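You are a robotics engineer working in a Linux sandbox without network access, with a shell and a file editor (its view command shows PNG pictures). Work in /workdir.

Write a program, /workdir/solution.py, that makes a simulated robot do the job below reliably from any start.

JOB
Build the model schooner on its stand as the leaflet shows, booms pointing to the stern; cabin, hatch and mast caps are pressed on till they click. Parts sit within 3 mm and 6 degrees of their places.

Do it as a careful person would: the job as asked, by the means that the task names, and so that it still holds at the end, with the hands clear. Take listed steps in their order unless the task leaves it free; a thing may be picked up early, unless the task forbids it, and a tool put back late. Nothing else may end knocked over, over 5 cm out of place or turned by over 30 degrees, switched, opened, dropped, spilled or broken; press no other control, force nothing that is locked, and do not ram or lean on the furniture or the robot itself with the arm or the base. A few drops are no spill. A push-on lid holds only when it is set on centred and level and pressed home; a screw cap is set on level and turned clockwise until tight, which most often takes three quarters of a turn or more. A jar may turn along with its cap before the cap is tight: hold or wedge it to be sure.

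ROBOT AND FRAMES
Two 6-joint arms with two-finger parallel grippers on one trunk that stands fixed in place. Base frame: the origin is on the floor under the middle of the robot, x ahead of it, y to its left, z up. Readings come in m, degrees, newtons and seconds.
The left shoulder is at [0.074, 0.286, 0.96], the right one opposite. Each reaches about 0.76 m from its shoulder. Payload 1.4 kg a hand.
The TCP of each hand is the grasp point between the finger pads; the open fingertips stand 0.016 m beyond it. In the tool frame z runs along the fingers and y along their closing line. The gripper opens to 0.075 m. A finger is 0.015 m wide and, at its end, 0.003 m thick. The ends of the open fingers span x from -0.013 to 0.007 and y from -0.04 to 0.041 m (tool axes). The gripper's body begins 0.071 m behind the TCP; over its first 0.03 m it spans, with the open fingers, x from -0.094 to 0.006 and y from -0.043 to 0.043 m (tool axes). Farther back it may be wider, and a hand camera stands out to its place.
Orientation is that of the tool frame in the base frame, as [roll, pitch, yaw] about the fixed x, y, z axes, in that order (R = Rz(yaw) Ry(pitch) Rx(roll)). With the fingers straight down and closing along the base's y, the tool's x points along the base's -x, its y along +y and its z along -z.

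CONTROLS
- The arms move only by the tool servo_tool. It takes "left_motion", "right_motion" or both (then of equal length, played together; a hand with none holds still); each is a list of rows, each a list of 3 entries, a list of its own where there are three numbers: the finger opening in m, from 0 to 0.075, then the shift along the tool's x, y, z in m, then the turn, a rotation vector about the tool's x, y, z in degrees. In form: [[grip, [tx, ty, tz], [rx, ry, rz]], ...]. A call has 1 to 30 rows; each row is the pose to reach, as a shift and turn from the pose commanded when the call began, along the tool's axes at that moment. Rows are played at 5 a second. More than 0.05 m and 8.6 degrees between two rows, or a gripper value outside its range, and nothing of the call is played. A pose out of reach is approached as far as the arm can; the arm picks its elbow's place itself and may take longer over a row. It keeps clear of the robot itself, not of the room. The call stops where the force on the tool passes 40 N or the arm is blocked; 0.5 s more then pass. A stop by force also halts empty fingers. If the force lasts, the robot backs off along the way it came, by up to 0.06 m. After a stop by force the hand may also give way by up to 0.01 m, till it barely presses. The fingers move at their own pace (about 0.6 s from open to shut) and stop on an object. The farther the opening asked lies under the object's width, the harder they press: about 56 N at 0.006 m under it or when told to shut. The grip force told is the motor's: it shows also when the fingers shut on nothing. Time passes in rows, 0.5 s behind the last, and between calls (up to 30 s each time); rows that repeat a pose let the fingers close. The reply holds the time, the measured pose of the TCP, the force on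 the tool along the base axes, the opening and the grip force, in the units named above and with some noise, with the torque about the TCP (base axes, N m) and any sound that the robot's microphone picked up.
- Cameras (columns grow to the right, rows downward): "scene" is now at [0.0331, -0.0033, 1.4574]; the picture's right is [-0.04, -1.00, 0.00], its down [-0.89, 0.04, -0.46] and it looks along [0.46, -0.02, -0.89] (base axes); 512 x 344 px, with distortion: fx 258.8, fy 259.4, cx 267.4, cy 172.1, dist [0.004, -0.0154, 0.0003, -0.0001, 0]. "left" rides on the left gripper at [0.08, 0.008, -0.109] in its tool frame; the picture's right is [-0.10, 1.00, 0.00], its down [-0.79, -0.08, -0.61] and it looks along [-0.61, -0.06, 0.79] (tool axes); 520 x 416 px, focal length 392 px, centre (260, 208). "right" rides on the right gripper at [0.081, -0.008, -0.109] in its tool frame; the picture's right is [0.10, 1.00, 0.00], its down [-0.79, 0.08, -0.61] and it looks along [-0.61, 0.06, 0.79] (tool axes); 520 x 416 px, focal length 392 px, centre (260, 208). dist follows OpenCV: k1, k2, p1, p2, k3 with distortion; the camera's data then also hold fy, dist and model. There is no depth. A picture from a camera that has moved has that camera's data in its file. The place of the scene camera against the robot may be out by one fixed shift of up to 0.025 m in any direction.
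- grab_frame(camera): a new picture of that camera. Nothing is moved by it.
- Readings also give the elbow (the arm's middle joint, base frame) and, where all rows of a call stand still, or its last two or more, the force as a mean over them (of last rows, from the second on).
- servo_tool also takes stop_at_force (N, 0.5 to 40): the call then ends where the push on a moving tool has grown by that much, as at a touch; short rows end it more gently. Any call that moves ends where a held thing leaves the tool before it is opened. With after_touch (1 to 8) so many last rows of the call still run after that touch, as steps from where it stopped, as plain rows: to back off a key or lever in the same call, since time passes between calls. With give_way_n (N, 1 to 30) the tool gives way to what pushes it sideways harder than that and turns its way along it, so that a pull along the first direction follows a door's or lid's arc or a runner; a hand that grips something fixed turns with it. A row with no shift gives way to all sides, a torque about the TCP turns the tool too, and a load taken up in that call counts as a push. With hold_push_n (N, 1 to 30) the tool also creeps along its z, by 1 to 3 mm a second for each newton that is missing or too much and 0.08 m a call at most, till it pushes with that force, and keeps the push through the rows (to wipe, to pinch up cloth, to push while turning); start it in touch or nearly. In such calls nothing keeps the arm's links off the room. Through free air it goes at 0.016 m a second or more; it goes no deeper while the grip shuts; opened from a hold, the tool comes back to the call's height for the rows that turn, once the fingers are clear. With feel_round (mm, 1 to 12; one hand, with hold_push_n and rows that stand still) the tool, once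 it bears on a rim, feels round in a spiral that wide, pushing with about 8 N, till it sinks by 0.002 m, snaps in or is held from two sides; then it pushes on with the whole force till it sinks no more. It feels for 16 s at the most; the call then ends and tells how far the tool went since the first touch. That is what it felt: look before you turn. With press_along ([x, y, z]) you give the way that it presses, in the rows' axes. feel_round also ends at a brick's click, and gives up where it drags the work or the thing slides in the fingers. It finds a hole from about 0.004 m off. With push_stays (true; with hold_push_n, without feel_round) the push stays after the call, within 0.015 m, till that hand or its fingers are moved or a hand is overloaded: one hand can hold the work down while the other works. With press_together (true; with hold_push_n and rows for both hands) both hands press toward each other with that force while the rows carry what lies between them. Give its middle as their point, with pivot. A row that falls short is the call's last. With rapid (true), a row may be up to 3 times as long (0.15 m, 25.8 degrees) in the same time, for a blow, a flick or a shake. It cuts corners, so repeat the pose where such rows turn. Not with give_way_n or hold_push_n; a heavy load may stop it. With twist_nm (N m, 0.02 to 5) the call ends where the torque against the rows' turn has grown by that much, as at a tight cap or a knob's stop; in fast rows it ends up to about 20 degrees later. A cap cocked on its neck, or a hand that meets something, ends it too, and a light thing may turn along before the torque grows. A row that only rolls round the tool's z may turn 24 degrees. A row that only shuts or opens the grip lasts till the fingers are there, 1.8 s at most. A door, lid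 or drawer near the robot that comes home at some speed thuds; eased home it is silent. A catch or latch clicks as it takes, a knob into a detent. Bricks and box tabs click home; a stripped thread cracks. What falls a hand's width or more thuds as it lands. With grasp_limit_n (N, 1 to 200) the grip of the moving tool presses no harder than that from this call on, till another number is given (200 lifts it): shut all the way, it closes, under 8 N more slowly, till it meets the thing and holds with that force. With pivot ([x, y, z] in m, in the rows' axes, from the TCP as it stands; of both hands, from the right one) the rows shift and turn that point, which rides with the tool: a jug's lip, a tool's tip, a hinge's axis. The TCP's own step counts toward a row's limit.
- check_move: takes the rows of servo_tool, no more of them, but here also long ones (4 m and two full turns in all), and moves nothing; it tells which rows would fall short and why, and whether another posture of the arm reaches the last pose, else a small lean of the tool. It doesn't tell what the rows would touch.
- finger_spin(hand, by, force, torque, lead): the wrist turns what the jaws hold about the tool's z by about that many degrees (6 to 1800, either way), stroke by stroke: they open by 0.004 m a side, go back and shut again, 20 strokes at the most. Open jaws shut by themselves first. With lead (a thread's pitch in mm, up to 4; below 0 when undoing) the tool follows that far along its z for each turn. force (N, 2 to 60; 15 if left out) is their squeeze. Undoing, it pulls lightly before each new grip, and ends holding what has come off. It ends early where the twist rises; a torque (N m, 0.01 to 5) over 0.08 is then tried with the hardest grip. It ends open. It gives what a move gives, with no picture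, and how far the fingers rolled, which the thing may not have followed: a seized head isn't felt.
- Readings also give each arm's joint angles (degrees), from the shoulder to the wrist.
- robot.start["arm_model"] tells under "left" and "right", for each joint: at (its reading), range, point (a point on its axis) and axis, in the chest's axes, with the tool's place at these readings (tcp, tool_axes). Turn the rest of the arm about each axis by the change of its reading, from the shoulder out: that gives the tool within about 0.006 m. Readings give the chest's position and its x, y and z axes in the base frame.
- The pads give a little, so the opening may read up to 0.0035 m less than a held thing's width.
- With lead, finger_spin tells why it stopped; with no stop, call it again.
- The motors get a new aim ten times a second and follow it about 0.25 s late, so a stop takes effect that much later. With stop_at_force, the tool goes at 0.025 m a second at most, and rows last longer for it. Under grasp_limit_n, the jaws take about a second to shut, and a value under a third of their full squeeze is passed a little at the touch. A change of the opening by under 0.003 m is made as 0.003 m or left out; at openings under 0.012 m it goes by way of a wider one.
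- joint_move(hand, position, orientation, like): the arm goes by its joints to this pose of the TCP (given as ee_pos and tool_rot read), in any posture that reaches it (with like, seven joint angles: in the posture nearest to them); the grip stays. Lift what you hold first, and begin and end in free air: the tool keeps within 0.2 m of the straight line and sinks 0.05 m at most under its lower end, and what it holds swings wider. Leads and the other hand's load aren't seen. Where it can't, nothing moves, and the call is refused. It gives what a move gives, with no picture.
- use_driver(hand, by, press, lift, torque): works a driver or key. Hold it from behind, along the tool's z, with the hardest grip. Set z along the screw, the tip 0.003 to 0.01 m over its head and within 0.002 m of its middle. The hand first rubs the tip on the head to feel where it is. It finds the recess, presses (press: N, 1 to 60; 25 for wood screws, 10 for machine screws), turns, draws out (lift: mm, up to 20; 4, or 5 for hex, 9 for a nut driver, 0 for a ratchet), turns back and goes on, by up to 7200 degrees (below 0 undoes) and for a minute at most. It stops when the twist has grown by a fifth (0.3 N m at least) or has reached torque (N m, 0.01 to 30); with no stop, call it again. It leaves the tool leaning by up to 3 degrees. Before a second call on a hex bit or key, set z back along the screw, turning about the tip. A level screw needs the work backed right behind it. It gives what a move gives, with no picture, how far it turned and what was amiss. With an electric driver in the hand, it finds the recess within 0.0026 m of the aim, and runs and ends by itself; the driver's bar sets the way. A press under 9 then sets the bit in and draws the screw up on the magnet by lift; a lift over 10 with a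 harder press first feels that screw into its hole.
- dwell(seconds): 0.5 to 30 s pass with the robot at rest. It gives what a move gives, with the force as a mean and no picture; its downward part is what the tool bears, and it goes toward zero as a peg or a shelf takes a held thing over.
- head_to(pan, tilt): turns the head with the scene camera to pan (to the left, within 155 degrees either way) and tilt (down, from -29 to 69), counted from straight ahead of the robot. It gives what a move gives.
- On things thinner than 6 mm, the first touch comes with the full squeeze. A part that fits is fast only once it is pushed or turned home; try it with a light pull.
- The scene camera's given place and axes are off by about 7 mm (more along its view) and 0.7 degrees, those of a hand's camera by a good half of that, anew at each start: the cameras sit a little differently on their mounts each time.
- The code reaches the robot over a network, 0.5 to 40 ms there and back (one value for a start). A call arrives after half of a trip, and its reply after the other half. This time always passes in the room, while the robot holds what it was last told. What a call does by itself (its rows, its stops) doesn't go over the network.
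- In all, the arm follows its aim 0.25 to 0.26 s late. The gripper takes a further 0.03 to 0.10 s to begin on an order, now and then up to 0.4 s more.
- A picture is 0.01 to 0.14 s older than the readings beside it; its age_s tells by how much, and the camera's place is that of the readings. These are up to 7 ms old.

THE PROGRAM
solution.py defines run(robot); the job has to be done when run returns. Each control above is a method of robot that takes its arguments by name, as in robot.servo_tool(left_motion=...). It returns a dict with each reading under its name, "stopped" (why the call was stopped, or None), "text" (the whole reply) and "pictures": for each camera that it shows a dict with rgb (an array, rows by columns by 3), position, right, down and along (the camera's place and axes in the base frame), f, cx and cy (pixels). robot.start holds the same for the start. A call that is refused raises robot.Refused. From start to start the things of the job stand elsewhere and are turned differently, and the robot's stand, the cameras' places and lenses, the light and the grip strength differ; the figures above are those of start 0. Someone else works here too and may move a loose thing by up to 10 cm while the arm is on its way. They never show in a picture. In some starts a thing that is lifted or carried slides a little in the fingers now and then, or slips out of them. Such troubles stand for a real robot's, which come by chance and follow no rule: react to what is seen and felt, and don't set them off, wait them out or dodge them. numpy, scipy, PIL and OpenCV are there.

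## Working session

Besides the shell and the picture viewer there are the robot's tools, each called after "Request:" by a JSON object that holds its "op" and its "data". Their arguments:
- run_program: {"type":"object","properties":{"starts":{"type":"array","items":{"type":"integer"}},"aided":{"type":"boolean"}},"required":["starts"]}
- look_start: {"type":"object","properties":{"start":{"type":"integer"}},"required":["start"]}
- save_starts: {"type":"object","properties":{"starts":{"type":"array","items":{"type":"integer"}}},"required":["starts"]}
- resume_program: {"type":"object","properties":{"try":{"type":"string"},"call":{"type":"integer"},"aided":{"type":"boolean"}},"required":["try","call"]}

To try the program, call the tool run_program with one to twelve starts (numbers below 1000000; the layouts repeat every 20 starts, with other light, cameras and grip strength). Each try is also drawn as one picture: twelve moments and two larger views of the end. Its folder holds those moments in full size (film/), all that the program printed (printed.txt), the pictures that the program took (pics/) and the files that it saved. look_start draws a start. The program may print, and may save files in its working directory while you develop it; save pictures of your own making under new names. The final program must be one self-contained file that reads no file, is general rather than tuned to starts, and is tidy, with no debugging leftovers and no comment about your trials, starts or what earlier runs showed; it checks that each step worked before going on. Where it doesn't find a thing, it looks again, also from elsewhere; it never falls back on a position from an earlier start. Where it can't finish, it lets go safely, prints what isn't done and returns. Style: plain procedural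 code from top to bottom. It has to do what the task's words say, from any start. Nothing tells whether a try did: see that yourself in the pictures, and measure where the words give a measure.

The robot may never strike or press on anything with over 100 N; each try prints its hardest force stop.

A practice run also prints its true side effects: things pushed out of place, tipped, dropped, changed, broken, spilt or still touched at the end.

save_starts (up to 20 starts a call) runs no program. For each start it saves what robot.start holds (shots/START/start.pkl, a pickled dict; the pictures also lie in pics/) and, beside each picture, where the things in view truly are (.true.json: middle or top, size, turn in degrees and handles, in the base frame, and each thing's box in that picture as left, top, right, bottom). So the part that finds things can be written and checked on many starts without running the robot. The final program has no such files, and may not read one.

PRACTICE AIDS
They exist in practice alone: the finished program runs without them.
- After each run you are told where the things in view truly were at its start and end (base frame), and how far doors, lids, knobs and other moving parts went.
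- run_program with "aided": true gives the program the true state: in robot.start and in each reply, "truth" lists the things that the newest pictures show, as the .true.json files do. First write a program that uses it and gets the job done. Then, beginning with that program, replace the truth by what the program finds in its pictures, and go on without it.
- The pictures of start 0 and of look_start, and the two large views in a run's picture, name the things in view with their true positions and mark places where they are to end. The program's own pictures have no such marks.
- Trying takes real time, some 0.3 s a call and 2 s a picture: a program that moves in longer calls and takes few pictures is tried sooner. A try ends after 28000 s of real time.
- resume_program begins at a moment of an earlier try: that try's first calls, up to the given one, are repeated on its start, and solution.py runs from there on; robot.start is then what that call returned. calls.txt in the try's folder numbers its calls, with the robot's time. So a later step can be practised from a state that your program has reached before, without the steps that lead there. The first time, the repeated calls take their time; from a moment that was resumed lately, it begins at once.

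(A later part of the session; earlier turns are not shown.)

```bash
cd /workdir && cat src/j_main.py
```

```text
# ---------------------------------------------------------------- keeping track of things

TRIES = 24
SWINGS = {"large gaff": 5, "small gaff": 5, "bowsprit": 3, "jib": 2}  # by how many degrees a jolt may turn these in their seats
SMALL = ("large gaff", "cabin", "hatch", "bowsprit", "cap", "cask", "helm", "mast", "jib", "small gaff")
EASEL = make_shape([(np.vstack([box((0, 200), (-212, 212), (0,)), box((135, 200), (-235, 235), (275,))]), "black")], step=10)


def slab(xs, ys, top, pose=np.eye(4)):
    """A block that stands on the table, given in metres."""
    return block(np.divide(xs, MM), np.divide(ys, MM), (700, top / MM), 60), pose


def keep_high(height):
    """Keeps the hands that high over the tray's top everywhere, while not all things are known."""
    world.fixtures["unseen"] = slab((0.15, 0.9), (-0.7, 0.7), TRAY_TOP + height)


def rope_off(things, margin=0.1):
    """Keeps the hands out of where these things may have got to."""
    corners = np.vstack([carry(pose, shape.corners) for shape, pose in placed(things)])
    (x, y, _), (far_x, far_y, _) = corners.min(0) - margin, corners.max(0) + margin
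    tall = is_missing("stand") or any(thing.name == "stand" for thing in things)
    world.fixtures["unseen"] = slab((x, far_x), (y, far_y), TRAY_TOP + (0.11 if tall else 0.015))


def note_walls():
    """The leaflet stands on a strut before the wall; at each side, another wall or table may begin just beyond the things."""
    sideways = np.concatenate([carry(pose_of(thing), thing.shape.corners)[:, 1] for thing in world.things] + [(-0.5, 0.45)])
    world.fixtures["left"] = slab((0, 0.9), sideways.max() + (0.02, 0.1), 1.4)
    world.fixtures["right"] = slab((0, 0.9), sideways.min() - (0.2, 0.12), 0.9)
    world.fixtures["back"] = slab((0.68, 0.9), (-0.7, 0.7), 1.3)
    for leaflet in named("leaflet"):
        world.fixtures["easel"] = EASEL, pose_of(leaflet)
        world.fixtures["back"] = slab((0.15, 0.25), (-0.9, 0.9), 1.4, shifted(pose_of(leaflet), -Z * pose_of(leaflet)[2, 3]))


def table_cells():
    """The cells of the map where a part may lie."""
    places = MAP.places.reshape(-1, 3) + Z * 0.01
    free = (places[:, 0] > 0.17) & (places[:, 1] > -0.66)
    for shape, pose in (world.fixtures["left"], world.fixtures["back"]) if named("leaflet") else ():
        free &= clearance(shape, carry(inverse(pose), places)) > -0.05 * (shape is world.fixtures["left"][0])
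    free = free.reshape(MAP.size[::-1])
    return free & ~cells_near(named("leaflet"), 0) if named("leaflet") else free


def look_from_the_head():
    """Finds the big things in a picture of the whole table."""
    world.robot.head_to(pan=0, tilt=62)
    view = scene_picture()
    for name in filter(is_missing, BIG):
        for fit in candidates([view], name, MAP.places[..., 0] > 0.17)[:1]:
            log("  scene", name, round(fit.score, 2))  #D
            if fit.score > 0.75:
                pose = resting(name, turn(Z * heading(fit.pose[:3, 0])), carry(fit.pose, SHAPES[name].centre) * (1, 1, 0) + Z * TABLE)
                thing = add_thing(name, pose, spread((40, 40, 0.1), (0.05, 0.05, 5)))
                learn(thing, view.camera, *evidence(fit, pose, spread(1.5, 1)))
                aim_view(view)
    view.fits = {}; say("scene", None, view)  #D


def stock_tray():
    """The kit comes with the masts, the jib and the small gaff in their places on the tray; later views check that."""
    for name in ("mast", "jib", "small gaff"):
        for place in tray_stations(name):
            if is_missing(name):
                add_thing(name, place.local, spread((0.6, 0.6, 0.2), (0.7, 0.7, 0.1 if name == "mast" else 3)), place.parent, place)


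def confirm(thing):
    """Looks for a thing where it was last seen, from up to three sides. Returns whether it is there."""
    earlier, laden = [], any(other.parent is thing for other in world.things)
    slip = (thing, spread((40, 40, 0.1), (0.1, 0.1, 12)), frame(middle_of(thing))) if laden and thing.name == "stand" else shove_of(thing)
    for _ in range(2 + laden):
        arm = go_to_see([thing], middle_of(thing), 0.2 + (1.3 + laden) * min(thing.shape.radius, 0.12), earlier)
        if arm:
            view = look(arm, slip)
            say("confirm", thing, view)  #D
            earlier.append(view.pose[:3, 3])
            if lies_otherwise(view, thing):
                break
            if shows(view, thing) and view.fits[thing].score > 0.55:
                thing.confirmed = True
                return True
    return False


def search(names, wanted, most):
    """Surveys the wanted cells of the map with the hands' cameras and finds the missing things of these names."""
    if any(map(is_missing, names)):
        find(names, survey(wanted & table_cells(), most), wanted & table_cells())


def search_everywhere(names):
    keep_high(0.11 if is_missing("stand") or is_missing("large gaff") else 0.015)
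    search(names, MAP.places[..., 0] < 0.8, 7)
    del world.fixtures["unseen"]
    world.sought = [name for name in (*world.sought, *names) if is_missing(name)]


def look_round():
    """Calibrates the cameras and finds the kit, with the hands high till all tall things are known."""
    note_walls()
    keep_high(0.13)
    for arm in world.arms.values():
        park(arm)
        calibrate_mount(arm)
    look_from_the_head()
    stock_tray()
    note_walls()
    views = []
    for arm in world.arms.values():
        plain = [thing for thing in world.things if thing.name in BIG[:4]]
        for thing in sorted(plain, key=lambda thing: norm(middle_of(thing) - arm.parent.local[:3, 3]))[:3]:
            if go_to_see([thing], middle_of(thing), 0.38, arms=[arm]):
                views.append(study(calibrate_mount(arm)))
                say("lock", thing, views[-1])  #D
        park(arm)
    kit = [thing for thing in world.things if thing.name != "leaflet"]
    wanted = table_cells() & (cells_near(kit, 0.15) if len(kit) > 8 else True)
    views += survey(wanted, 6)
    for thing in list(world.things):
        if thing.name != "leaflet" and thing in world.things and not any(shows(view, thing) for view in views) and not confirm(thing):
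            forget(thing)
    lacked_tray, world.lost = is_missing("tray"), []
    find(BIG, views, wanted)
    if lacked_tray:
        stock_tray()
    note_walls()
    for tray in named("tray"):
        find(["large gaff"], views, cells_near([tray], 0))
    find(["large gaff"], views, wanted)
    if not is_missing("large gaff"):
        keep_high(0.015)
    find(SMALL[1:], views, wanted)
    search_everywhere(BIG + SMALL)
    note_walls()
    report_things(); dump_world('world.pkl')  #D


def note_loss(thing):
    """A held thing has left the fingers: it has slid home if it was on a pin or in a hole, else it has to be found again."""
    thing.misses = 2
    let_go(thing, thing.socket)
    if not thing.socket:
        forget(thing)


def take_stock():
    """Frees a held part, and looks again for all that isn't where it was."""
    world.fixtures.pop("unseen", None)
    for load in filter(None, map(load_of, world.arms.values())):
        if has_slipped(load):
            note_loss(load)
        elif load.socket and load.clicked:
            let_go(load, load.socket)
        elif load.socket:
            lift(load)
    doubted = [thing for thing in world.things if (thing.misses >= 2 or thing.upset) and thing.parent not in world.arms.values()
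               and (is_loose(thing) or thing.name == "stand")]
    for arm in world.arms.values() if doubted or world.lost else ():
        park(arm)
    for thing in doubted:
        rope_off([thing])
        if thing.upset or (thing.misses >= 2 and not confirm(thing)):
            if world.fitted and thing.name == "stand":
                raise Trouble("the stand isn't where it was")
            forget(thing)
    while world.lost:
        lost = world.lost.pop()
        rope_off([lost])
        search([lost.name], cells_near([lost], 0.13), 2)
        if is_missing(lost.name) and middle_of(lost)[2] < TRAY_TOP + 0.03:
            inspect(lost.name, lost.local)
        search_everywhere([lost.name])
        report_things()  #D
    world.fixtures.pop("unseen", None)


def need(name):
    """The loose things of this name; they are looked for if none is known."""
    for _ in range(2):
        things = [thing for thing in named(name) if thing not in world.fitted.values()]
        if things:
            return things
        search_everywhere([name])
    raise Trouble("the %s can't be found" % name)


# ---------------------------------------------------------------- making room

def neighbours_of(thing, distance):
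    """The loose things within that distance, the nearest first."""
    gaps = {other: apart(*placed([other, thing]), distance) for other in world.things if other is not thing and is_loose(other)}
    return sorted((other for other in gaps if gaps[other] < distance), key=gaps.get)


def lies_on(other, thing):
    """Whether lifting the thing would lift the other one too."""
    return not other.socket and not thing.socket and middle_of(other)[2] > middle_of(thing)[2] - 0.02 and apart(
        (thing.shape, shifted(pose_of(thing), Z * 0.006)), *placed([other]), 0.01) < min(0, apart(*placed([thing, other]), 0.01) - MM)


def drag_shifts(thing, others):
    """The shifts by which a thing could be dragged if these others were gone, the most promising first."""
    pose, options = shifted(pose_of(thing), Z * 0.003), []
    around = boxed([(placed(other for other in world.things if other is not thing and other not in others), 0)])
    on_table = carry(pose, thing.shape.corners)[:, 2].min() < TABLE + 0.008
    for angle, length in itertools.product(np.arange(12) * np.pi / 6, (0.03, 0.06, 0.1, 0.14, 0.19)[:5 if on_table else 1]):
        shift = turn(Z * angle) @ X * length
        rooms = [gap([(thing.shape, shifted(pose, shift * share))], around, 0.03, floor=0) for share in np.linspace(0, 1, 6)]
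        place = middle_of(thing) + shift
        if min(rooms[1:]) > min(rooms[0], 0.005) - 0.5 * MM and (world.table @ (*place[:2], 1)).max() < -0.01:
            options.append((remoteness(place) + 0.5 * length - 1.5 * rooms[-1], len(options), shift))
    return [shift for _, _, shift in sorted(options)] if not thing.socket and ("gaff" not in thing.name or pose[2, 2] < 0.5) else []


def make_room(thing, patience):
    """Takes the first step of the easiest way to a grip on a thing: a neighbour is put away, or the thing is dragged or put elsewhere."""
    pose, others = pose_of(thing), [other for other in neighbours_of(thing, 0.25) if not lies_on(thing, other)]
    grip = easiest_grip(thing, pose, others)
    least, gone, room, pull = grip.cost + 2 * world.failures * (not grip.gone), grip.gone, grip.bodies, None
    for shift in drag_shifts(thing, others)[:12]:
        path = [(thing.shape, shifted(pose, shift * share + Z * 0.003)) for share in (0.25, 0.5, 0.75, 1)]
        swept = in_the_path(path, others)
        cost = (1.5 if thing.name in PLANKS else 13 if thing.name in ROUND else 8) + 10 * norm(shift)
        plan = cost + bother_of(swept) < least and (plan_drag(thing, shift, swept) or plan_drag(thing, shift, others))
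        if plan:
            path += bodies_along(*plan, (0, shift / 2, shift, way_off(plan[1])), 0)
            swept, later = in_the_path(path, others), easiest_grip(thing, shifted(pose, shift), others)
            nearer = remoteness(middle_of(thing)) - remoteness(middle_of(thing) + shift)
            cost += min(later.cost, 40 - 100 * nearer if nearer > 0.01 else np.inf) + bother_of(set(swept) - set(later.gone))
            if cost < least:
                least, gone, room, pull = cost, swept, path + later.bodies, (shift, plan)
    log("  room", thing.name, round(least, 1), [other.name for other in gone], pull and pull[0] * 1000)  #D
    world.reserved = world.reserved + room if patience < 1 else room
    if gone:
        put_away(min(gone, key=lambda other: middle_of(other)[0]), patience)
    elif pull:
        drag(thing, *pull)
    elif np.isfinite(least):
        log("snatch", thing.name, grip.arm.name, grip.lines, round(grip.width * 1000), np.arcsin((pose @ grip.spin @ grip.grip)[2, :3]) / DEG)  #D
        pick_up(thing, grip)
        if not grip.lines.any():
            bring_near(thing, pose[:3, :3])
    elif is_loose(thing):
        lose_track(thing)


def bring_near(thing, rest):
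    """Sets a thing that is held anyhow down in a handy place, with the same side up as before, to be looked at anew."""
    world.reserved = []
    transfer(thing, [station(each.local, cost=each.cost + 30 * remoteness(each.local[:3, 3]), final=True)
                     for each in free_stations(thing, 120, [rest])])
    lose_track(thing)


def set_aside(thing):
    """Puts a held thing down anywhere; if the fingers let it lie in no other way, it is set down to topple over."""
    start, tilted = [station(pose_of(thing))], [DOWN @ turn(Y * angle * DEG) @ thing.local[:3, :3] for angle in (0, 20, -20)]
    places = [place for place in spare_stations(thing, 80) if not (place.depth and thing.upset)]
    if plan_route(thing, start + places, 1):
        return transfer(thing, places)
    world.reserved = []
    for overlap, height, rests in itertools.product((0, 0.02), (0, 0.005, 0.012, 0.025), ((), tilted)):
        places = [station(shifted(each.local, Z * height), cost=each.cost, final=True) for each in free_stations(thing, 80, rests)]
        plan = plan_route(thing, start + places, 1, overlap=overlap)
        if plan:
            thing.out = plan.out
            return put_down(thing, plan.to)
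    raise Trouble("there is no place to put the %s down" % thing.name)


def put_away(thing, patience):
    if thing.parent in world.arms.values():
        return set_aside(thing)
    move(thing, spare_stations(thing, 40), patience)


def move(thing, stations, patience=2):
    """Transfers a thing; what lies on it goes first, and room is made if there is no way or the grips keep failing."""
    for load in filter(None, map(load_of, world.arms.values())):
        if load is not thing:
            set_aside(load)
    for other in neighbours_of(thing, 0.004) if patience else ():
        if lies_on(other, thing):
            log("  burden", other.name)  #D
            put_away(other, patience - 1)
    try:
        if patience and world.failures % 4 == 3:
            world.failures += 1
            raise NoRoute("the grips on the %s keep failing" % thing.name)
        return transfer(thing, stations)
    except NoRoute:
        if thing.parent in world.arms.values():
            set_aside(thing)
        elif patience:
            make_room(thing, patience - 1)
        raise


# ---------------------------------------------------------------- the job

def choose_site():
    """Where to build: athwart the robot, well within the reach of both arms, with little to clear away."""
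    need("tray")
    stand = need("stand")[0]
    world.table = ConvexHull(np.vstack([carry(pose_of(thing), thing.shape.corners)[:, :2] for thing in world.things])).equations
    now = *pose_of(stand)[:2, 3], heading(pose_of(stand)[:3, 0]) / DEG
    sites, scale = np.vstack([now, *world.tried, world.random.uniform((0.36, -0.15, -120), (0.53, 0.3, -65), (1500, 3))]), (0.05, 0.08, 25)
    costs = lengths((sites - (0.42, 0, -95)) / scale) ** 2 + 1.5 * (np.arange(len(sites)) > 0)
    costs += sum(0.7 * np.exp(-lengths((sites - tried) / scale) ** 2) for tried in world.tried[2:])
    least = np.inf
    for cost, (x, y, yaw) in sorted(zip(costs, sites.tolist())):
        site = frame((x, y, TABLE), turn(Z * yaw * DEG))
        for thing in world.things:
            if cost < least and thing is not stand and in_the_yard(thing.name, pose_of(thing), site):
                cost += 100 if not is_loose(thing) or thing.socket else 4 if thing.name in PLANKS else 2 if thing.name == "helm" else 1.2
        if cost < least:
            least, best, world.site = cost, (x, y, yaw), site
    world.tried.append(best)
    log("site", world.site[:2, 3] * 1000, round(heading(world.site[:, 0]) / DEG), round(least, 1))  #D


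def clear_the_yard(but=None):
    for thing in list(world.things):
        if is_loose(thing) and thing is not but and not thing.socket and in_the_yard(thing.name, pose_of(thing), world.site, 0.7):
            put_away(thing, 2)


def place_the_stand():
    choose_site()
    stand, place = need("stand")[0], station(world.site, final=True)
    if stand.parent or np.any(np.greater(error_of(stand, place), (0.02, 10 * DEG))):
        clear_the_yard()
        move(stand, [place])
    world.site = pose_of(stand)


def is_within(thing, place):
    """Whether a part is well within what is asked; a gaff also must not have pulled its mast over to one side."""
    if "gaff" in thing.name and abs(place.parent.local[1, 2]) > 3 * DEG:
        return False
    return np.all(np.less(error_of(thing, place), (2.3 * MM, 4.6 * DEG)))


def is_seated(thing, place, eyes):
    """Looks from two sides, and from more if they disagree, whether a part sits as it should."""
    earlier, votes = [], 0
    for eye in [*eyes, None, None, None]:
        if abs(votes) < 2:
            eye = eye or go_to_see([thing], middle_of(thing), 0.2 + thing.shape.radius, earlier)
        if abs(votes) < 2 and eye:
            view = look(eye, *ship_slips(), shove_of(thing))
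            say("check", thing, view, place.parent)  #D
            earlier.append(view.pose[:3, 3])
            votes += shows(view, thing) - int(lacks(view, thing))
    thing.misses = 0 if votes > 0 else 2
    report_seat(thing, place)  #D
    if height_over(thing, place) < -MM:
        settle(thing, place)
    return votes > 0 and is_within(thing, place)


def look_on_the_seat(seat):
    """Looks whether a part that has been lost has fallen into its seat."""
    place = seat_stations(seat)[0]
    thing = add_thing(SEATS[seat][0], place.local, spread(0.3, 1), place.parent, place)
    if not is_seated(thing, place, []) or not confirm(thing):
        world.things.remove(thing)


def fit_part(seat):
    """Brings a part to its seat, or goes on with one that is partly there, and checks it."""
    if seat == "keel" and not any(keel.socket for keel in named(seat)) and error_of(need("stand")[0], station(world.site))[0] > 0.03:
        place_the_stand()
    stations = seat_stations(seat)
    place, world.site = stations[0], pose_of(named("stand")[0])
    if all(thing in world.fitted.values() for thing in named(SEATS[seat][0])):
        look_on_the_seat(seat)
    thing = min(need(SEATS[seat][0]), key=lambda thing: (thing.parent not in world.arms.values(), beside(thing, place)))
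    if not is_in_line(thing, place):
        clear_the_yard(thing)
        for jib in named("jib") if seat == "bowsprit" else ():
            if jib.parent is place.parent:
                world.fitted.pop("jib", None)
                put_away(jib, 2)
        eyes = move(thing, stations)
    elif thing.name in CLICKING and not thing.clicked and error_of(thing, place)[1] < 4.6 * DEG:
        eyes = press_on(thing)
    else:
        eyes = [] if is_within(thing, place) else adjust(thing, place)
    if not is_seated(thing, place, eyes):
        raise Trouble("the %s doesn't sit as it should" % seat)
    if thing.name in CLICKING and not thing.clicked:
        raise Trouble("the %s hasn't clicked" % seat)
    settle(thing, place)
    world.fitted[seat], world.reserved = thing, []
    log("FITTED", seat)  #D


def open_seats():
    return [seat for seat in SEATS if seat not in world.fitted]


def fittings():
    """The fitted parts that a jolt can throw out or turn, by their seats."""
    return {seat: part for seat, part in world.fitted.items() if part.name not in (*PLANKS, "mast")}


def check_seats(seats):
    """What has come out of place in these seats counts as not fitted again."""
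    for seat in seats:
        if seat in world.fitted and not is_seated(world.fitted[seat], seat_stations(seat)[0], []):
            log("UNFITTED", seat)  #D
            del world.fitted[seat]


def check_the_ship():
    """Looks the ship over from both sides, and closely at the bowsprit and at each part that doesn't plainly sit as it should."""
    for part in fittings().values():
        loosen(part, spread((0.2, 0.2, 0.7), (0.3, 0.3, SWINGS.get(part.name, 1))))
    rig, views = [world.fitted[seat] for seat in ("deck", "main mast", "foremast")], []
    for arm in world.arms.values():
        if go_to_see(rig, middle_of(rig[0]) + Z * 0.05, 0.34, [view.pose[:3, 3] for view in views], arms=[arm]):
            views.append(look(arm, *ship_slips()))
            say("ship", world.fitted["deck"], views[-1])  #D
    for seat, part in fittings().items():
        plain = seat != "bowsprit" and any(shows(view, part) and view.fits[part].score > 0.6 for view in views)
        if part.name in CLICKING and not part.clicked:
            del world.fitted[seat]
        elif not plain or not is_within(part, seat_stations(seat)[0]):
            loosen(part, spread(0, (0, 0, SWINGS.get(part.name, 1))))
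            check_seats([seat])


def persist(step, *arguments):
    """Does a step; after trouble it takes stock and tries again."""
    for _ in range(TRIES):
        try:
            take_stock()
            return step(*arguments)
        except Exception as trouble:
            print("Trouble:", trouble)
            log("TROUBLE", "" if isinstance(trouble, Trouble) else "CRASH " + _tb.format_exc()[-700:])  #D
    raise Trouble("a step has failed again and again")


def empty_hands():
    for arm in world.arms.values():
        if load_of(arm):
            set_aside(load_of(arm))
    for arm in world.arms.values():
        park(arm)


def run(robot):
    begin(robot)
    try:
        persist(look_round)
        persist(place_the_stand)
        for _ in range(2 * len(SEATS)):
            persist(fit_part, open_seats()[0])
            persist(check_seats, [seat for seat, part in fittings().items() if part.misses >= 2])
            if not open_seats():
                persist(check_the_ship)
            if not open_seats():
                break
    except Trouble as trouble:
        print("Giving up:", trouble)
    try:
        persist(empty_hands)
    except Trouble:
        print("The hands couldn't be cleared.")
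    print("Not done: " + ", ".join(open_seats()) if open_seats() else "The schooner is built.")
```

```bash
cd /workdir && cat src/i_work.py
```

```text
# ---------------------------------------------------------------- picking up and putting down

def shove_of(thing):
    """The slip of a thing that has been pushed over the table; in a socket it can only be raised or turned."""
    if thing.socket:
        return thing, spread((0.2, 0.2, 6), (1, 1, 0.3) if thing.name in PLANKS else (1.5, 1.5, 22 if "gaff" in thing.name else 10))
    return thing, spread((6, 6, 0.1), (0.1, 0.1, 3 if thing.name in BIG else 10)), frame(middle_of(thing))


def slide_of(thing):
    """The slip of a held thing between the pads."""
    return thing, spread((4, 0.4, 4), (1, 6, 1)), pose_of(thing.parent) @ frame(Z * 0.008)


def lose_track(thing):
    """A thing that the fingers have upset has to be looked for; a small one may lie with another side up now."""
    thing.misses, thing.upset = 2, thing.name not in BIG and not thing.socket


def widest_opening(arm, thing, tool, width):
    """The widest opening with which the hand is about as free as with the least one, and its way out; or None."""
    obstacles, options = obstacles_for(arm, [thing], PARKED), []
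    for slack in (SLACK, 0.014, 0.024):
        found = examine(arm, thing.shape, pose_of(thing), tool, width, 0, obstacles, -0.5 * MM, slack)
        if found:
            options.append((min(found.room, 0.003) + 0.03 * slack, slack, (min(OPEN, width + slack), found.out)))
    return max(options)[2] if options else None


def shun(thing, grip):
    """Makes grips like this one less welcome from now on."""
    grips = grips_of(thing.name)
    grips.costs += 1.0 * (abs((grips.poses - grip)[:, :3] * (1, 1, 1, 25)).max((1, 2)) < 0.3)


def hover_over(thing, plan):
    """Brings the open fingers before a thing and makes sure that it is there. Returns their way out."""
    arm, seen = plan.arm, thing.confirmed
    for stage in range(3):
        tool = pose_of(thing) @ plan.spin @ plan.grip
        room = widest_opening(arm, thing, tool, plan.width)
        if not room:
            raise Trouble("no room for the fingers at the " + thing.name)
        arm.opening, out = room
        if stage == 2:
            break
        if stage == 0 or norm(step_between(pose_of(arm), shifted(tool, out))[:3]) > 0.012:
            travel(arm, joints_or_trouble(arm, shifted(tool, out)))
        if stage == 1:
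            run_in(arm, shifted(tool, out - unit(out) * 0.01), unit(out) * 0.01)
        view = look(arm, shove_of(thing))
        say("hover", thing, view)  #D
        seen = shows(view, thing) or (seen and not lacks(view, thing))
    if lies_otherwise(view, thing):
        thing.upset = True
        raise Trouble("the %s doesn't lie as it seemed to" % thing.name)
    thing.confirmed, thing.misses = False, 2 * (not seen)
    if not seen:
        raise Trouble("the %s isn't where it was" % thing.name)
    return out


def note_grip(arm, thing, plan):
    """The part rides on the hand now, centred between the pads and turned as they press it."""
    tool, thing.local = pose_of(arm), thing.local @ plan.spin
    attach(thing, arm)
    if not plan.lines.any():
        loosen(thing, spread((2, 2, 0.5), (3, 3, 15)), frame(middle_of(thing)))
    loosen(thing, spread((0.4, 3, 0.4), (3, 1.5, 3)), tool @ frame(Z * 0.008))
    pose, across = pose_of(thing), tool[:3, 1]
    contact = carry(pose @ plan.grip, Z * 0.008)
    rows = [(*across, *np.cross(contact - pose[:3, 3], across), (tool[:3, 3] - contact) @ across)] / np.array(0.2 * MM)
    lines = [(0, 0, 0, *np.cross(line, across), -line @ across) for line in pose[:3, :3].T[plan.lines]]
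    rows = np.vstack([rows, np.reshape(lines, (-1, 7)) / ((2 if thing.name in PLANKS else 0.8) * DEG)])
    learn(thing, arm, rows[:, :6].T @ rows[:, :6], rows[:, :6].T @ rows[:, 6])
    thing.width, thing.pinched, thing.out = plan.width, arm.width, plan.out


def grasp(thing, plan):
    """Shuts the fingers on a thing and checks that they hold it. Returns the way that they came in."""
    arm = plan.arm
    park(other_arm(arm))
    out = hover_over(thing, plan)
    tool = pose_of(thing) @ plan.spin @ plan.grip
    for _ in range(3):
        glide(arm, shifted(tool, unit(out) * 0.009), 0.006)
        q = glide(arm, tool, 0.003)
        log("  grip miss", step_between(pose_of(arm), tool)[:3] * 1000)  #D
        miss = norm(step_between(pose_of(arm), tool)[:3])
        if not 1.3 * MM < miss < 0.01:
            break
        note_trim(arm, q)
    opening = arm.opening
    if miss < 0.01:
        set_opening(arm, 0)
    log("  width", round(arm.width * 1000, 1), "of", round(plan.width * 1000, 1), "moved", step_between(tool, pose_of(arm))[:3] * 1000)  #D
    leeway_in_width = 3 * MM + plan.width * (0.15 if thing.name in PLANKS else 0 if plan.lines.any() else 0.7)
    if arm.opening or abs(arm.width + 1.5 * MM - plan.width) > leeway_in_width or arm.width < 0.2 * plan.width - MM:
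        ease_grip(arm)
        set_opening(arm, opening, LIGHT_SQUEEZE)
        glide(arm, shifted(tool, out))
        lose_track(thing)
        raise Trouble("the fingers missed the " + thing.name)
    note_grip(arm, thing, plan)
    return out


def lift(thing, out=Z * HOVER):
    """Takes a held thing straight up, out of its socket or off its ground; at the end of the arm's reach by the way that the hand came."""
    arm, socket = thing.parent, thing.socket
    rise = Z * (HOVER + (socket.depth - max(0, height_over(thing, socket)) if socket else 0))
    goal = shifted(pose_of(arm), rise if socket or reach(arm, shifted(pose_of(arm), rise)) is not None else 0.7 * out)
    for force in (0, 2, 5, 10):
        glide(arm, goal, 0.004, Z * force)
        if pose_of(arm)[2, 3] > goal[2, 3] - 0.007:
            thing.socket = None
            return
    let_go(thing, socket)
    raise Trouble("the %s doesn't come free" % thing.name)


def pick_up(thing, plan):
    """Grips and lifts a thing, and counts the failures in a row."""
    try:
        lift(thing, grasp(thing, plan))
    except Trouble:
        shun(thing, plan.grip)
        world.failures += 1
        raise
    world.failures, thing.clicked = 0, False


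def has_slipped(thing):
    return thing.parent.width < min(thing.pinched - 2 * MM, 0.75 * thing.pinched) or thing.misses >= 4


def check_hold(thing):
    if has_slipped(thing):
        raise Trouble("the %s has slipped out of the fingers" % thing.name)


def settle(thing, place):
    """The part is taken to be down in its socket, with no more than the play that it has there."""
    place = place.rest or place
    yaw = heading((inverse(pose_of(place)) @ pose_of(thing))[:3, 0]) * (thing.name not in (*PLANKS, *ROUND))
    lean = 1.2 if thing.name in ("mast", "jib") else 0.2 if thing.name in PLANKS else 0.7
    swing = 0.01 if thing.name in ROUND else 0.25 if thing.name in PLANKS else 2
    reset(thing, place.parent, place.local @ frame(axes=turn(Z * yaw)), spread(0.25, (lean, lean, swing)))
    thing.socket, thing.upset = place, False


def let_go(thing, socket):
    """Takes the strain off the arm, opens the fingers and draws them away."""
    arm = thing.parent
    arm.trim = np.zeros(6)
    play(arm, [arm.q] * 2)
    ease_grip(arm)
    tool, thing.socket = pose_of(arm), socket
    attach(thing, socket and socket.parent)
    opening, out = widest_opening(arm, thing, tool, thing.width) or (min(OPEN, thing.width + SLACK), thing.out)
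    set_opening(arm, opening, LIGHT_SQUEEZE)
    if socket:
        settle(thing, socket)
    else:
        loosen(thing, spread(1.0, 2))
    glide(arm, shifted(tool, out), 0.006)
    arm.opening = min(OPEN, opening + 0.012)


def tool_for(thing, place, height):
    """The tool's pose with the held part that high over a station."""
    pose = pose_of(place)
    return shifted(pose, (pose[:3, 2] if place.depth else Z) * height) @ inverse(thing.local)


def bring_over(thing, place, height):
    """Carries a held part to that height over a station and sees how it sits in the fingers."""
    arm = thing.parent
    park(other_arm(arm))
    travel(arm, joints_or_trouble(arm, tool_for(thing, place, height)))
    look(arm, *ship_slips(), slide_of(thing))
    say("over", thing, _seen, place.parent or thing)  #D
    check_hold(thing)
    if room_at(arm, tool_for(thing, place, 0), thing.width, obstacles_for(arm)) < -1.5 * MM:
        raise Trouble("the %s doesn't go there as it is held" % thing.name)


def put_down(thing, place):
    arm = thing.parent
    bring_over(thing, place, HOVER)
    run_in(arm, tool_for(thing, place, 0.007), Z * 0.008)
    for below in (1.5, 4):
        glide(arm, tool_for(thing, place, -below * MM), 0.002)
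        if step_between(pose_of(place), pose_of(thing))[2] < 0.5 * MM:
            break
    log("  put", step_between(pose_of(place), pose_of(thing)) * (1000, 1000, 1000, 57, 57, 57))  #D
    let_go(thing, None)
    miss = step_between(pose_of(place), pose_of(thing))[:3] * (1, 1, 0)
    reset(thing, None, shifted(pose_of(place.rest or place), miss), spread((2, 2, 0.3), (0.5, 0.5, 3)))
    view = look(arm, shove_of(thing))
    say("put down", thing, view)  #D
    if not shows(view, thing):
        lose_track(thing)


# ---------------------------------------------------------------- fitting

def entry_points(thing):
    """Where a part first meets its seat, in its own frame."""
    return np.array([(0, 0, thing.shape.corners[:, 2].min())] + [(STERN_PIN * MM, 0, 0)] * (thing.name in PLANKS))


def offsets_from(thing, place):
    return carry(inverse(pose_of(place)) @ pose_of(thing), entry_points(thing)) - entry_points(thing)


def height_over(thing, place):
    return offsets_from(thing, place)[:, 2].max()


def beside(thing, place):
    """How far a part's entry is from its station's line."""
    return lengths(offsets_from(thing, place)[:, :2]).max()


def slide(thing, place, height, pace, force=0.0):
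    """Moves a held part along its station's line to that height, pushing down with that force."""
    arm, start = thing.parent, height_over(thing, place)
    heights = np.linspace(start, height, math.ceil(abs(height - start) / pace) + 1)[1:]
    play(arm, [joints_for(arm.parent.local, tool_for(thing, place, each)) for each in (*heights, height)], -Z * force)


def ship_slips():
    """How the ship may have changed: the stand may have been pushed, a mast may lean over and a gaff may swing round."""
    return ([shove_of(stand) for stand in named("stand")]
            + [(mast, spread(0.05, (3, 3, 0.05)), pose_of(mast) @ MAST_PIVOT) for mast in world.fitted.values() if mast.name == "mast"]
            + [(gaff, spread(0.05, (0.5, 0.5, 8))) for gaff in world.fitted.values() if "gaff" in gaff.name])


def is_on_a_mast(place):
    return place.parent in named("mast")


def watch(thing, eyes):
    """Sees where a held part and its seat are; either may have moved, which the first eye that sees it tells best."""
    views = []
    for eye in eyes:
        views.append(look(eye, *ship_slips(), *[slide_of(thing)] * (not any(shows(view, thing) for view in views))))
    place = _sys._getframe(1).f_locals["place"]  #D
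    for view in views: say(view.camera.parent.name, thing, view, place.parent)  #D
    log("  seen", offsets_from(thing, place).ravel() * 1000 - [0, 0, place.depth * 1000] * len(entry_points(thing)))  #D
    check_hold(thing)
    if named("stand")[0].misses >= 3:
        raise Trouble("the stand isn't where it was")


def sight_in(thing, place, earlier, sides=2):
    """Sees afresh, with the other hand from new sides, how a held part stands over its station. Returns the arms that see them."""
    arm, eyes = thing.parent, []
    avoid = bodies_along(arm, tool_for(thing, place, 0), (0, thing.out, Z * (place.depth + HOVER)), arm.width)
    target = carry(pose_of(thing), entry_points(thing).mean(0) - Z * 0.002)
    loosen(thing, spread(0.7, 0.7))
    loosen(place.parent, spread(0.02, (0.7, 0.7, 0.02)) if is_on_a_mast(place) else spread((0.1, 0.1, 0.01), (0.01, 0.01, 0.1)))
    for _ in range(sides):
        watcher = go_to_see([thing, place.parent], target, 0.2, earlier[-1:], avoid, [other_arm(arm)])
        if watcher:
            eyes = [watcher]
            watch(thing, eyes)
            earlier.append(pose_of(watcher.camera)[:3, 3])
    return eyes + [arm]


def line_up(thing, place, eyes):
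    """Holds a part just over its station, as well in line as the arm can. Returns False if a mast seems to have leant over meanwhile."""
    arm = thing.parent
    for _ in range(3):
        for _ in range(2):
            run_in(arm, tool_for(thing, place, place.depth + 0.006), Z * 0.009)
            log("  run in", round(beside(thing, place) * 1000, 1), round((height_over(thing, place) - place.depth) * 1000, 1))  #D
            if beside(thing, place) < 0.6 * MM:
                break
        before = tool_for(thing, place, place.depth)
        if eyes:
            watch(thing, eyes)
        change = norm(step_between(before, tool_for(thing, place, place.depth))[:3])
        if is_on_a_mast(place) and min(change, beside(thing, place)) > 5.5 * MM:
            return False
        if change < 0.8 * MM and beside(thing, place) < 1.0 * MM:
            break
    return True


def has_entered(thing, place):
    return thing.clicked or (height_over(thing, place) < place.depth - 0.0045 and beside(thing, place) < 0.005)


def note_entry(thing, place):
    """A part that has gone in is on its station's line."""
    points, axes = entry_points(thing) @ pose_of(thing)[:3, :3].T, pose_of(place)[:3, :2].T
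    rows = np.array([(*axis, *np.cross(point, axis), -off) for point, offsets in zip(points, offsets_from(thing, place))
                     for axis, off in zip(axes, offsets)]) / ((2 if is_on_a_mast(place) else 0.5) * MM)
    loosen(thing, spread((0.7, 0.7, 0.1), 0.3))
    learn(thing, place.parent, rows[:, :6].T @ rows[:, :6], rows[:, :6].T @ rows[:, 6])


def enter(thing, place):
    """Pecks at the hole or pin with a held part, where it is seen and round that place, till it goes in. Returns the arms that see it."""
    earlier, eyes = [pose_of(thing.parent.camera)[:3, 3]], []
    for attempt in range(12):
        radius, angle = 0.6 * MM * attempt ** 0.5 * (attempt % 4 > 0), 2.4 * attempt
        aim, yaw = Record(**vars(place)), radius * world.random.normal() * 6 * (thing.name in PLANKS)
        aim.local = place.local @ frame(turn(Z * angle) @ X * radius, turn(Z * yaw))
        if attempt % 4 == 0 or is_on_a_mast(place):
            run_in(thing.parent, tool_for(thing, place, place.depth + 0.008), Z * 0.009)
            eyes = sight_in(thing, place, earlier)
        if not line_up(thing, aim, eyes if attempt % 4 == 0 else []):
            continue
        thing.socket = place
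        for force in (0, 2.5):
            slide(thing, aim, place.depth - 0.009, 0.0015, force)
            log("  peck", attempt, force, offsets_from(thing, place).ravel() * 1000 - [0, 0, place.depth * 1000] * len(entry_points(thing)))  #D
            if height_over(thing, place) < place.depth - 0.005:
                break
        watch(thing, eyes)
        if is_on_a_mast(place) and has_entered(thing, place) and not thing.clicked:
            eyes = sight_in(thing, place, earlier, 1)
        if has_entered(thing, place):
            note_entry(thing, place)
            return eyes
        lift(thing)
    thing.upset = thing.name in PLANKS or thing.shape.radius < 0.045 or place.parent.name == "tray"
    raise NoRoute("the %s doesn't go in as it is held" % thing.name)


def push_home(thing, place):
    """Slides a held part that has entered down to its seat, with more force where it sticks."""
    stuck = 0
    while stuck < 3:
        height = height_over(thing, place)
        slide(thing, place, max(height - 0.025, -2 * MM), 0.004 if height > 0.03 else 0.002, 1.0 + 3 * stuck)
        log("  down", stuck, offsets_from(thing, place).ravel() * 1000)  #D
        if height_over(thing, place) < (0.3 + stuck) * MM:
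            break
        stuck = stuck + 1 if height_over(thing, place) > height - 0.004 else 0
    if height_over(thing, place) > 0.014:
        raise Trouble("the %s sticks on its way down" % thing.name)


def press(arm, thing):
    """Presses the fingertips down where they are, harder and harder, till the part clicks."""
    q, arm.trim, last = arm.q, np.zeros(6), 0
    for force in (7, 11, 15, 19, 23, 27, 31):
        if not thing.clicked:
            play(arm, [q] * 4, -np.outer(np.linspace(last, force, 4), Z))
            log("  press", force, step_between(tool_at(arm, q), pose_of(arm))[:3] * 1000, world.robot.log[-1]["reply"][arm.name + "_force"])  #D
            last = force
    play(arm, [arm.q] * 4, -np.outer(np.linspace(0.7 * last, 0, 4), Z))


def rake_mast(thing, place, angle):
    """If a held part is on a mast, leans that toward the stern by this angle and to neither side."""
    if is_on_a_mast(place):
        mast, height = place.parent, height_over(thing, place)
        raked = mast.socket.local @ MAST_PIVOT @ frame(axes=turn(-Y * angle)) @ inverse(MAST_PIVOT)
        reset(mast, mast.parent, raked, spread(0.25, (1, 1, 0.01)))
        glide(thing.parent, tool_for(thing, place, max(height, 0)), 0.002)


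def seat_and_let_go(thing, place):
    """Pushes a held part home, till it clicks if it has to. A mast has play in its hole and is left leaning as its sail pulls it."""
    rake_mast(thing, place, 0)
    push_home(thing, place)
    if thing.name in CLICKING and not thing.clicked and height_over(thing, place) < 0.006:
        press(thing.parent, thing)
    rake_mast(thing, place, 3 * DEG)
    let_go(thing, place)


def error_of(thing, place):
    """How far a part is from its station: the distance of its middle, and its turn."""
    middle = frame(thing.shape.centre)
    error = step_between(pose_of(as_turned(thing, place)) @ middle, pose_of(thing) @ middle)
    return norm(error[:3]), norm(error[3:5] if thing.name in ROUND else error[3:])


def as_turned(thing, place):
    """Of the station's turns that are all the same to a part, the one nearest to how the part is turned."""
    spin = min(spins_of(thing.name), key=lambda spin: norm(step_between(pose_of(place) @ spin, pose_of(thing))[3:]))
    return Record(**vars(place) | dict(local=place.local @ spin))


def is_in_line(thing, place):
    """Whether a part is in or on its station already, so that pushing and turning it will do."""
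    return (thing.socket is not None and beside(thing, place) < 0.005 and height_over(thing, place) < place.depth - 0.003
            and error_of(thing, place)[1] < (70 if "gaff" in thing.name else 25) * DEG)


def transfer(thing, stations):
    """Moves a part to a final one of these stations, if need be by way of others. Returns the arms that saw it arrive."""
    for _ in range(5):
        held = thing.parent in world.arms.values()
        plan = route_to(thing, stations)
        if not plan:
            raise NoRoute("there is no way to move the " + thing.name)
        log(thing.name, plan.arm.name, "legs", sum(not each.rest for each in plan.way), "lean" * bool(plan.to.rest), "value", round(plan.value, 1), "width", round(plan.width * 1000, 1), "tilt", round(np.degrees(np.arccos(-(pose_of(thing) @ plan.spin @ plan.grip)[2, 2]))), "to", pose_of(plan.to)[:3, 3] * 1000)  #D
        stations, final = stations + [each for each in plan.way if each not in stations], plan.to.final
        if not held:
            pick_up(thing, plan)
            look(plan.arm, slide_of(thing))
            say("lifted", thing, _seen)  #D
            check_hold(thing)
            grip, plan = plan.grip, plan_route(thing, [station(pose_of(thing)), Record(**vars(plan.to) | dict(final=True))], 1)
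            if not plan:
                shun(thing, grip)
                continue
        thing.out, eyes = plan.out, [plan.arm]
        if plan.to.depth:
            bring_over(thing, plan.to, plan.to.depth + HOVER)
            eyes = enter(thing, plan.to)
            seat_and_let_go(thing, plan.to)
        else:
            put_down(thing, plan.to)
        if final:
            return eyes
        if thing.misses >= 2:
            break
    raise Trouble("the %s hasn't got to its place" % thing.name)


def adjust(thing, place):
    """Takes hold of a part that is in line with its seat and pushes and turns it home."""
    plan = plan_route(thing, [station(pose_of(thing)), station(place.local, place.parent, final=True)], 1)
    if not plan:
        raise Trouble("the %s can't be gripped where it sits" % thing.name)
    log("adjust", thing.name, plan.arm.name, np.array(error_of(thing, place)) * (1000, 57))  #D
    grasp(thing, plan)
    place = as_turned(thing, place)
    glide(plan.arm, tool_for(thing, place, max(0, height_over(thing, place)) + MM), 0.003)
    seat_and_let_go(thing, place)
    return [plan.arm]


def touch(thing, plan, action):
    """Sets the shut fingertips on a thing, lets them act there and takes them away."""
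    if not plan:
        raise Trouble("the fingertips can't get at the " + thing.name)
    arm, grip = plan[0], inverse(pose_of(thing)) @ plan[1]
    park(other_arm(arm))
    arm.opening = 0.03
    travel(arm, joints_or_trouble(arm, shifted(plan[1], way_off(plan[1]))))
    view = look(arm, *(ship_slips() if thing.socket else [shove_of(thing)]))
    say("touch", thing, view)  #D
    if lacks(view, thing) and not thing.socket:
        thing.misses = 2
        raise Trouble("the %s isn't where it was" % thing.name)
    set_opening(arm, 0)
    for _ in range(2):
        run_in(arm, shifted(pose_of(thing) @ grip, Z * 0.005), Z * 0.006)
    glide(arm, shifted(pose_of(thing) @ grip, -Z * 0.003), 0.002)
    log("  touched", step_between(pose_of(thing) @ grip, pose_of(arm))[:3] * 1000)  #D
    try:
        action(arm)
    finally:
        glide(arm, shifted(pose_of(arm), way_off(pose_of(arm))), 0.006)
        arm.opening = 0.03
    return [arm]


def press_on(thing):
    return touch(thing, plan_press(thing), lambda arm: press(arm, thing))


def drag(thing, shift, plan):
    """Slides a thing over the table: a plank with the fingertips lightly pressed on it, anything else from behind."""
    def pull(arm):
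        start, force = pose_of(arm), 3 * (thing.name in PLANKS)
        glide(arm, start, push=-Z * force)
        glide(arm, shifted(start, shift), 0.004, (unit(shift) / 2 - Z) * force)
        log("  dragged", step_between(start, pose_of(arm))[:3] * 1000, shift * 1000)  #D
        thing.local = shifted(thing.local, step_between(start, pose_of(arm))[:3] * (1, 1, 0))
        loosen(*shove_of(thing))

    touch(thing, plan, pull)
    lose_track(thing)
```

```bash
cd /workdir && ps aux | grep -c harvest; ps aux | grep harvest | head; for f in /tmp/h*.txt; do echo $f; tail -n 2 $f; done; cat harvest.py; cat st.py
```

```text
3
agent    15488  0.0  0.0   4320  2656 ?        S    18:06   0:00 grep harvest
/tmp/h287.txt
/tmp/h296.txt
"""harvest.py RUNDIR tmax: replays and saves the world at find_way and watch calls"""
import sys,os,pickle,io
from again import Again
d=os.path.abspath('runs/'+sys.argv[1]);f=d+'/solution.py';T=float(sys.argv[2]);tag=sys.argv[1][-3:]
g={};exec(compile(open(f).read(),f,'exec'),g);g['SAVE']=False;os.chdir('/tmp');w=g['world']
old=g['log'];S=dict(hard=False,n=0)
def log(*a):
    old(*a)
    if 'hard way' in str(a[0]) or 'no way' in str(a[0]): S['hard']=True
    if w.robot.clock>=T: sys.stdout.flush();os._exit(0)
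g['log']=log
def dump(**more):
    b=io.BytesIO();g['_Pickler'](b).dump(vars(w)|more);return b.getvalue()
fw=g['find_way']
def find_way(arm,goal):
    S['hard']=False;S['n']+=1;b=dump(case=(arm,goal));r=fw(arm,goal)
    open('/workdir/v/ways/%s_%04d_%d%s.pkl'%(tag,w.robot.clock,S['n'],'_hard'*S['hard']),'wb').write(b)
    return r
g['find_way']=find_way
wa=g['watch'];mv=g['make_view'];pics=[]
def make_view(p): pics.append(p);return mv(p)
g['make_view']=make_view
def watch(thing,eyes):
    place=sys._getframe(1).f_locals['place'];b=dump(case=(thing,eyes,place));pics.clear();n=w.robot.pics+1
    try: wa(thing,eyes)
    finally:
        open('/workdir/v/watch/%s_%03d.pkl'%(tag,n),'wb').write(b);pickle.dump(pics,open('/workdir/v/watch/%s_%03d.pics'%(tag,n),'wb'))
g['watch']=watch
g['run'](Again(d))
"""load a saved world: from st import *; W('016_start166','keel')"""
import pickle,glob,time,sys,numpy as np
np.set_printoptions(precision=1,suppress=True,linewidth=200)
exec(compile(''.join(open(f).read() for f in sorted(glob.glob('/workdir/src/*.py'))),'all','exec'),globals())
def log(*a): print(*a)
class _U(pickle.Unpickler):
    def persistent_load(s,k): return Record if k=='Record' else None if k=='robot' else PLATFORM if k=='PLATFORM' else SHAPES[k]
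def W(run,seat=None):
    f=run if seat is None else sorted(glob.glob('/workdir/runs/%s/state_%s_*.pkl'%(run,seat)))[0]
    vars(world).clear();vars(world).update(dict(sought=[])|_U(open(f,'rb')).load())
    for t in world.things: vars(t).setdefault('upset',False)
def rpy(P): return np.r_[P[:3,3]*1000,Rotation.from_matrix(P[:3,:3]).as_euler('xyz',degrees=True)]
```

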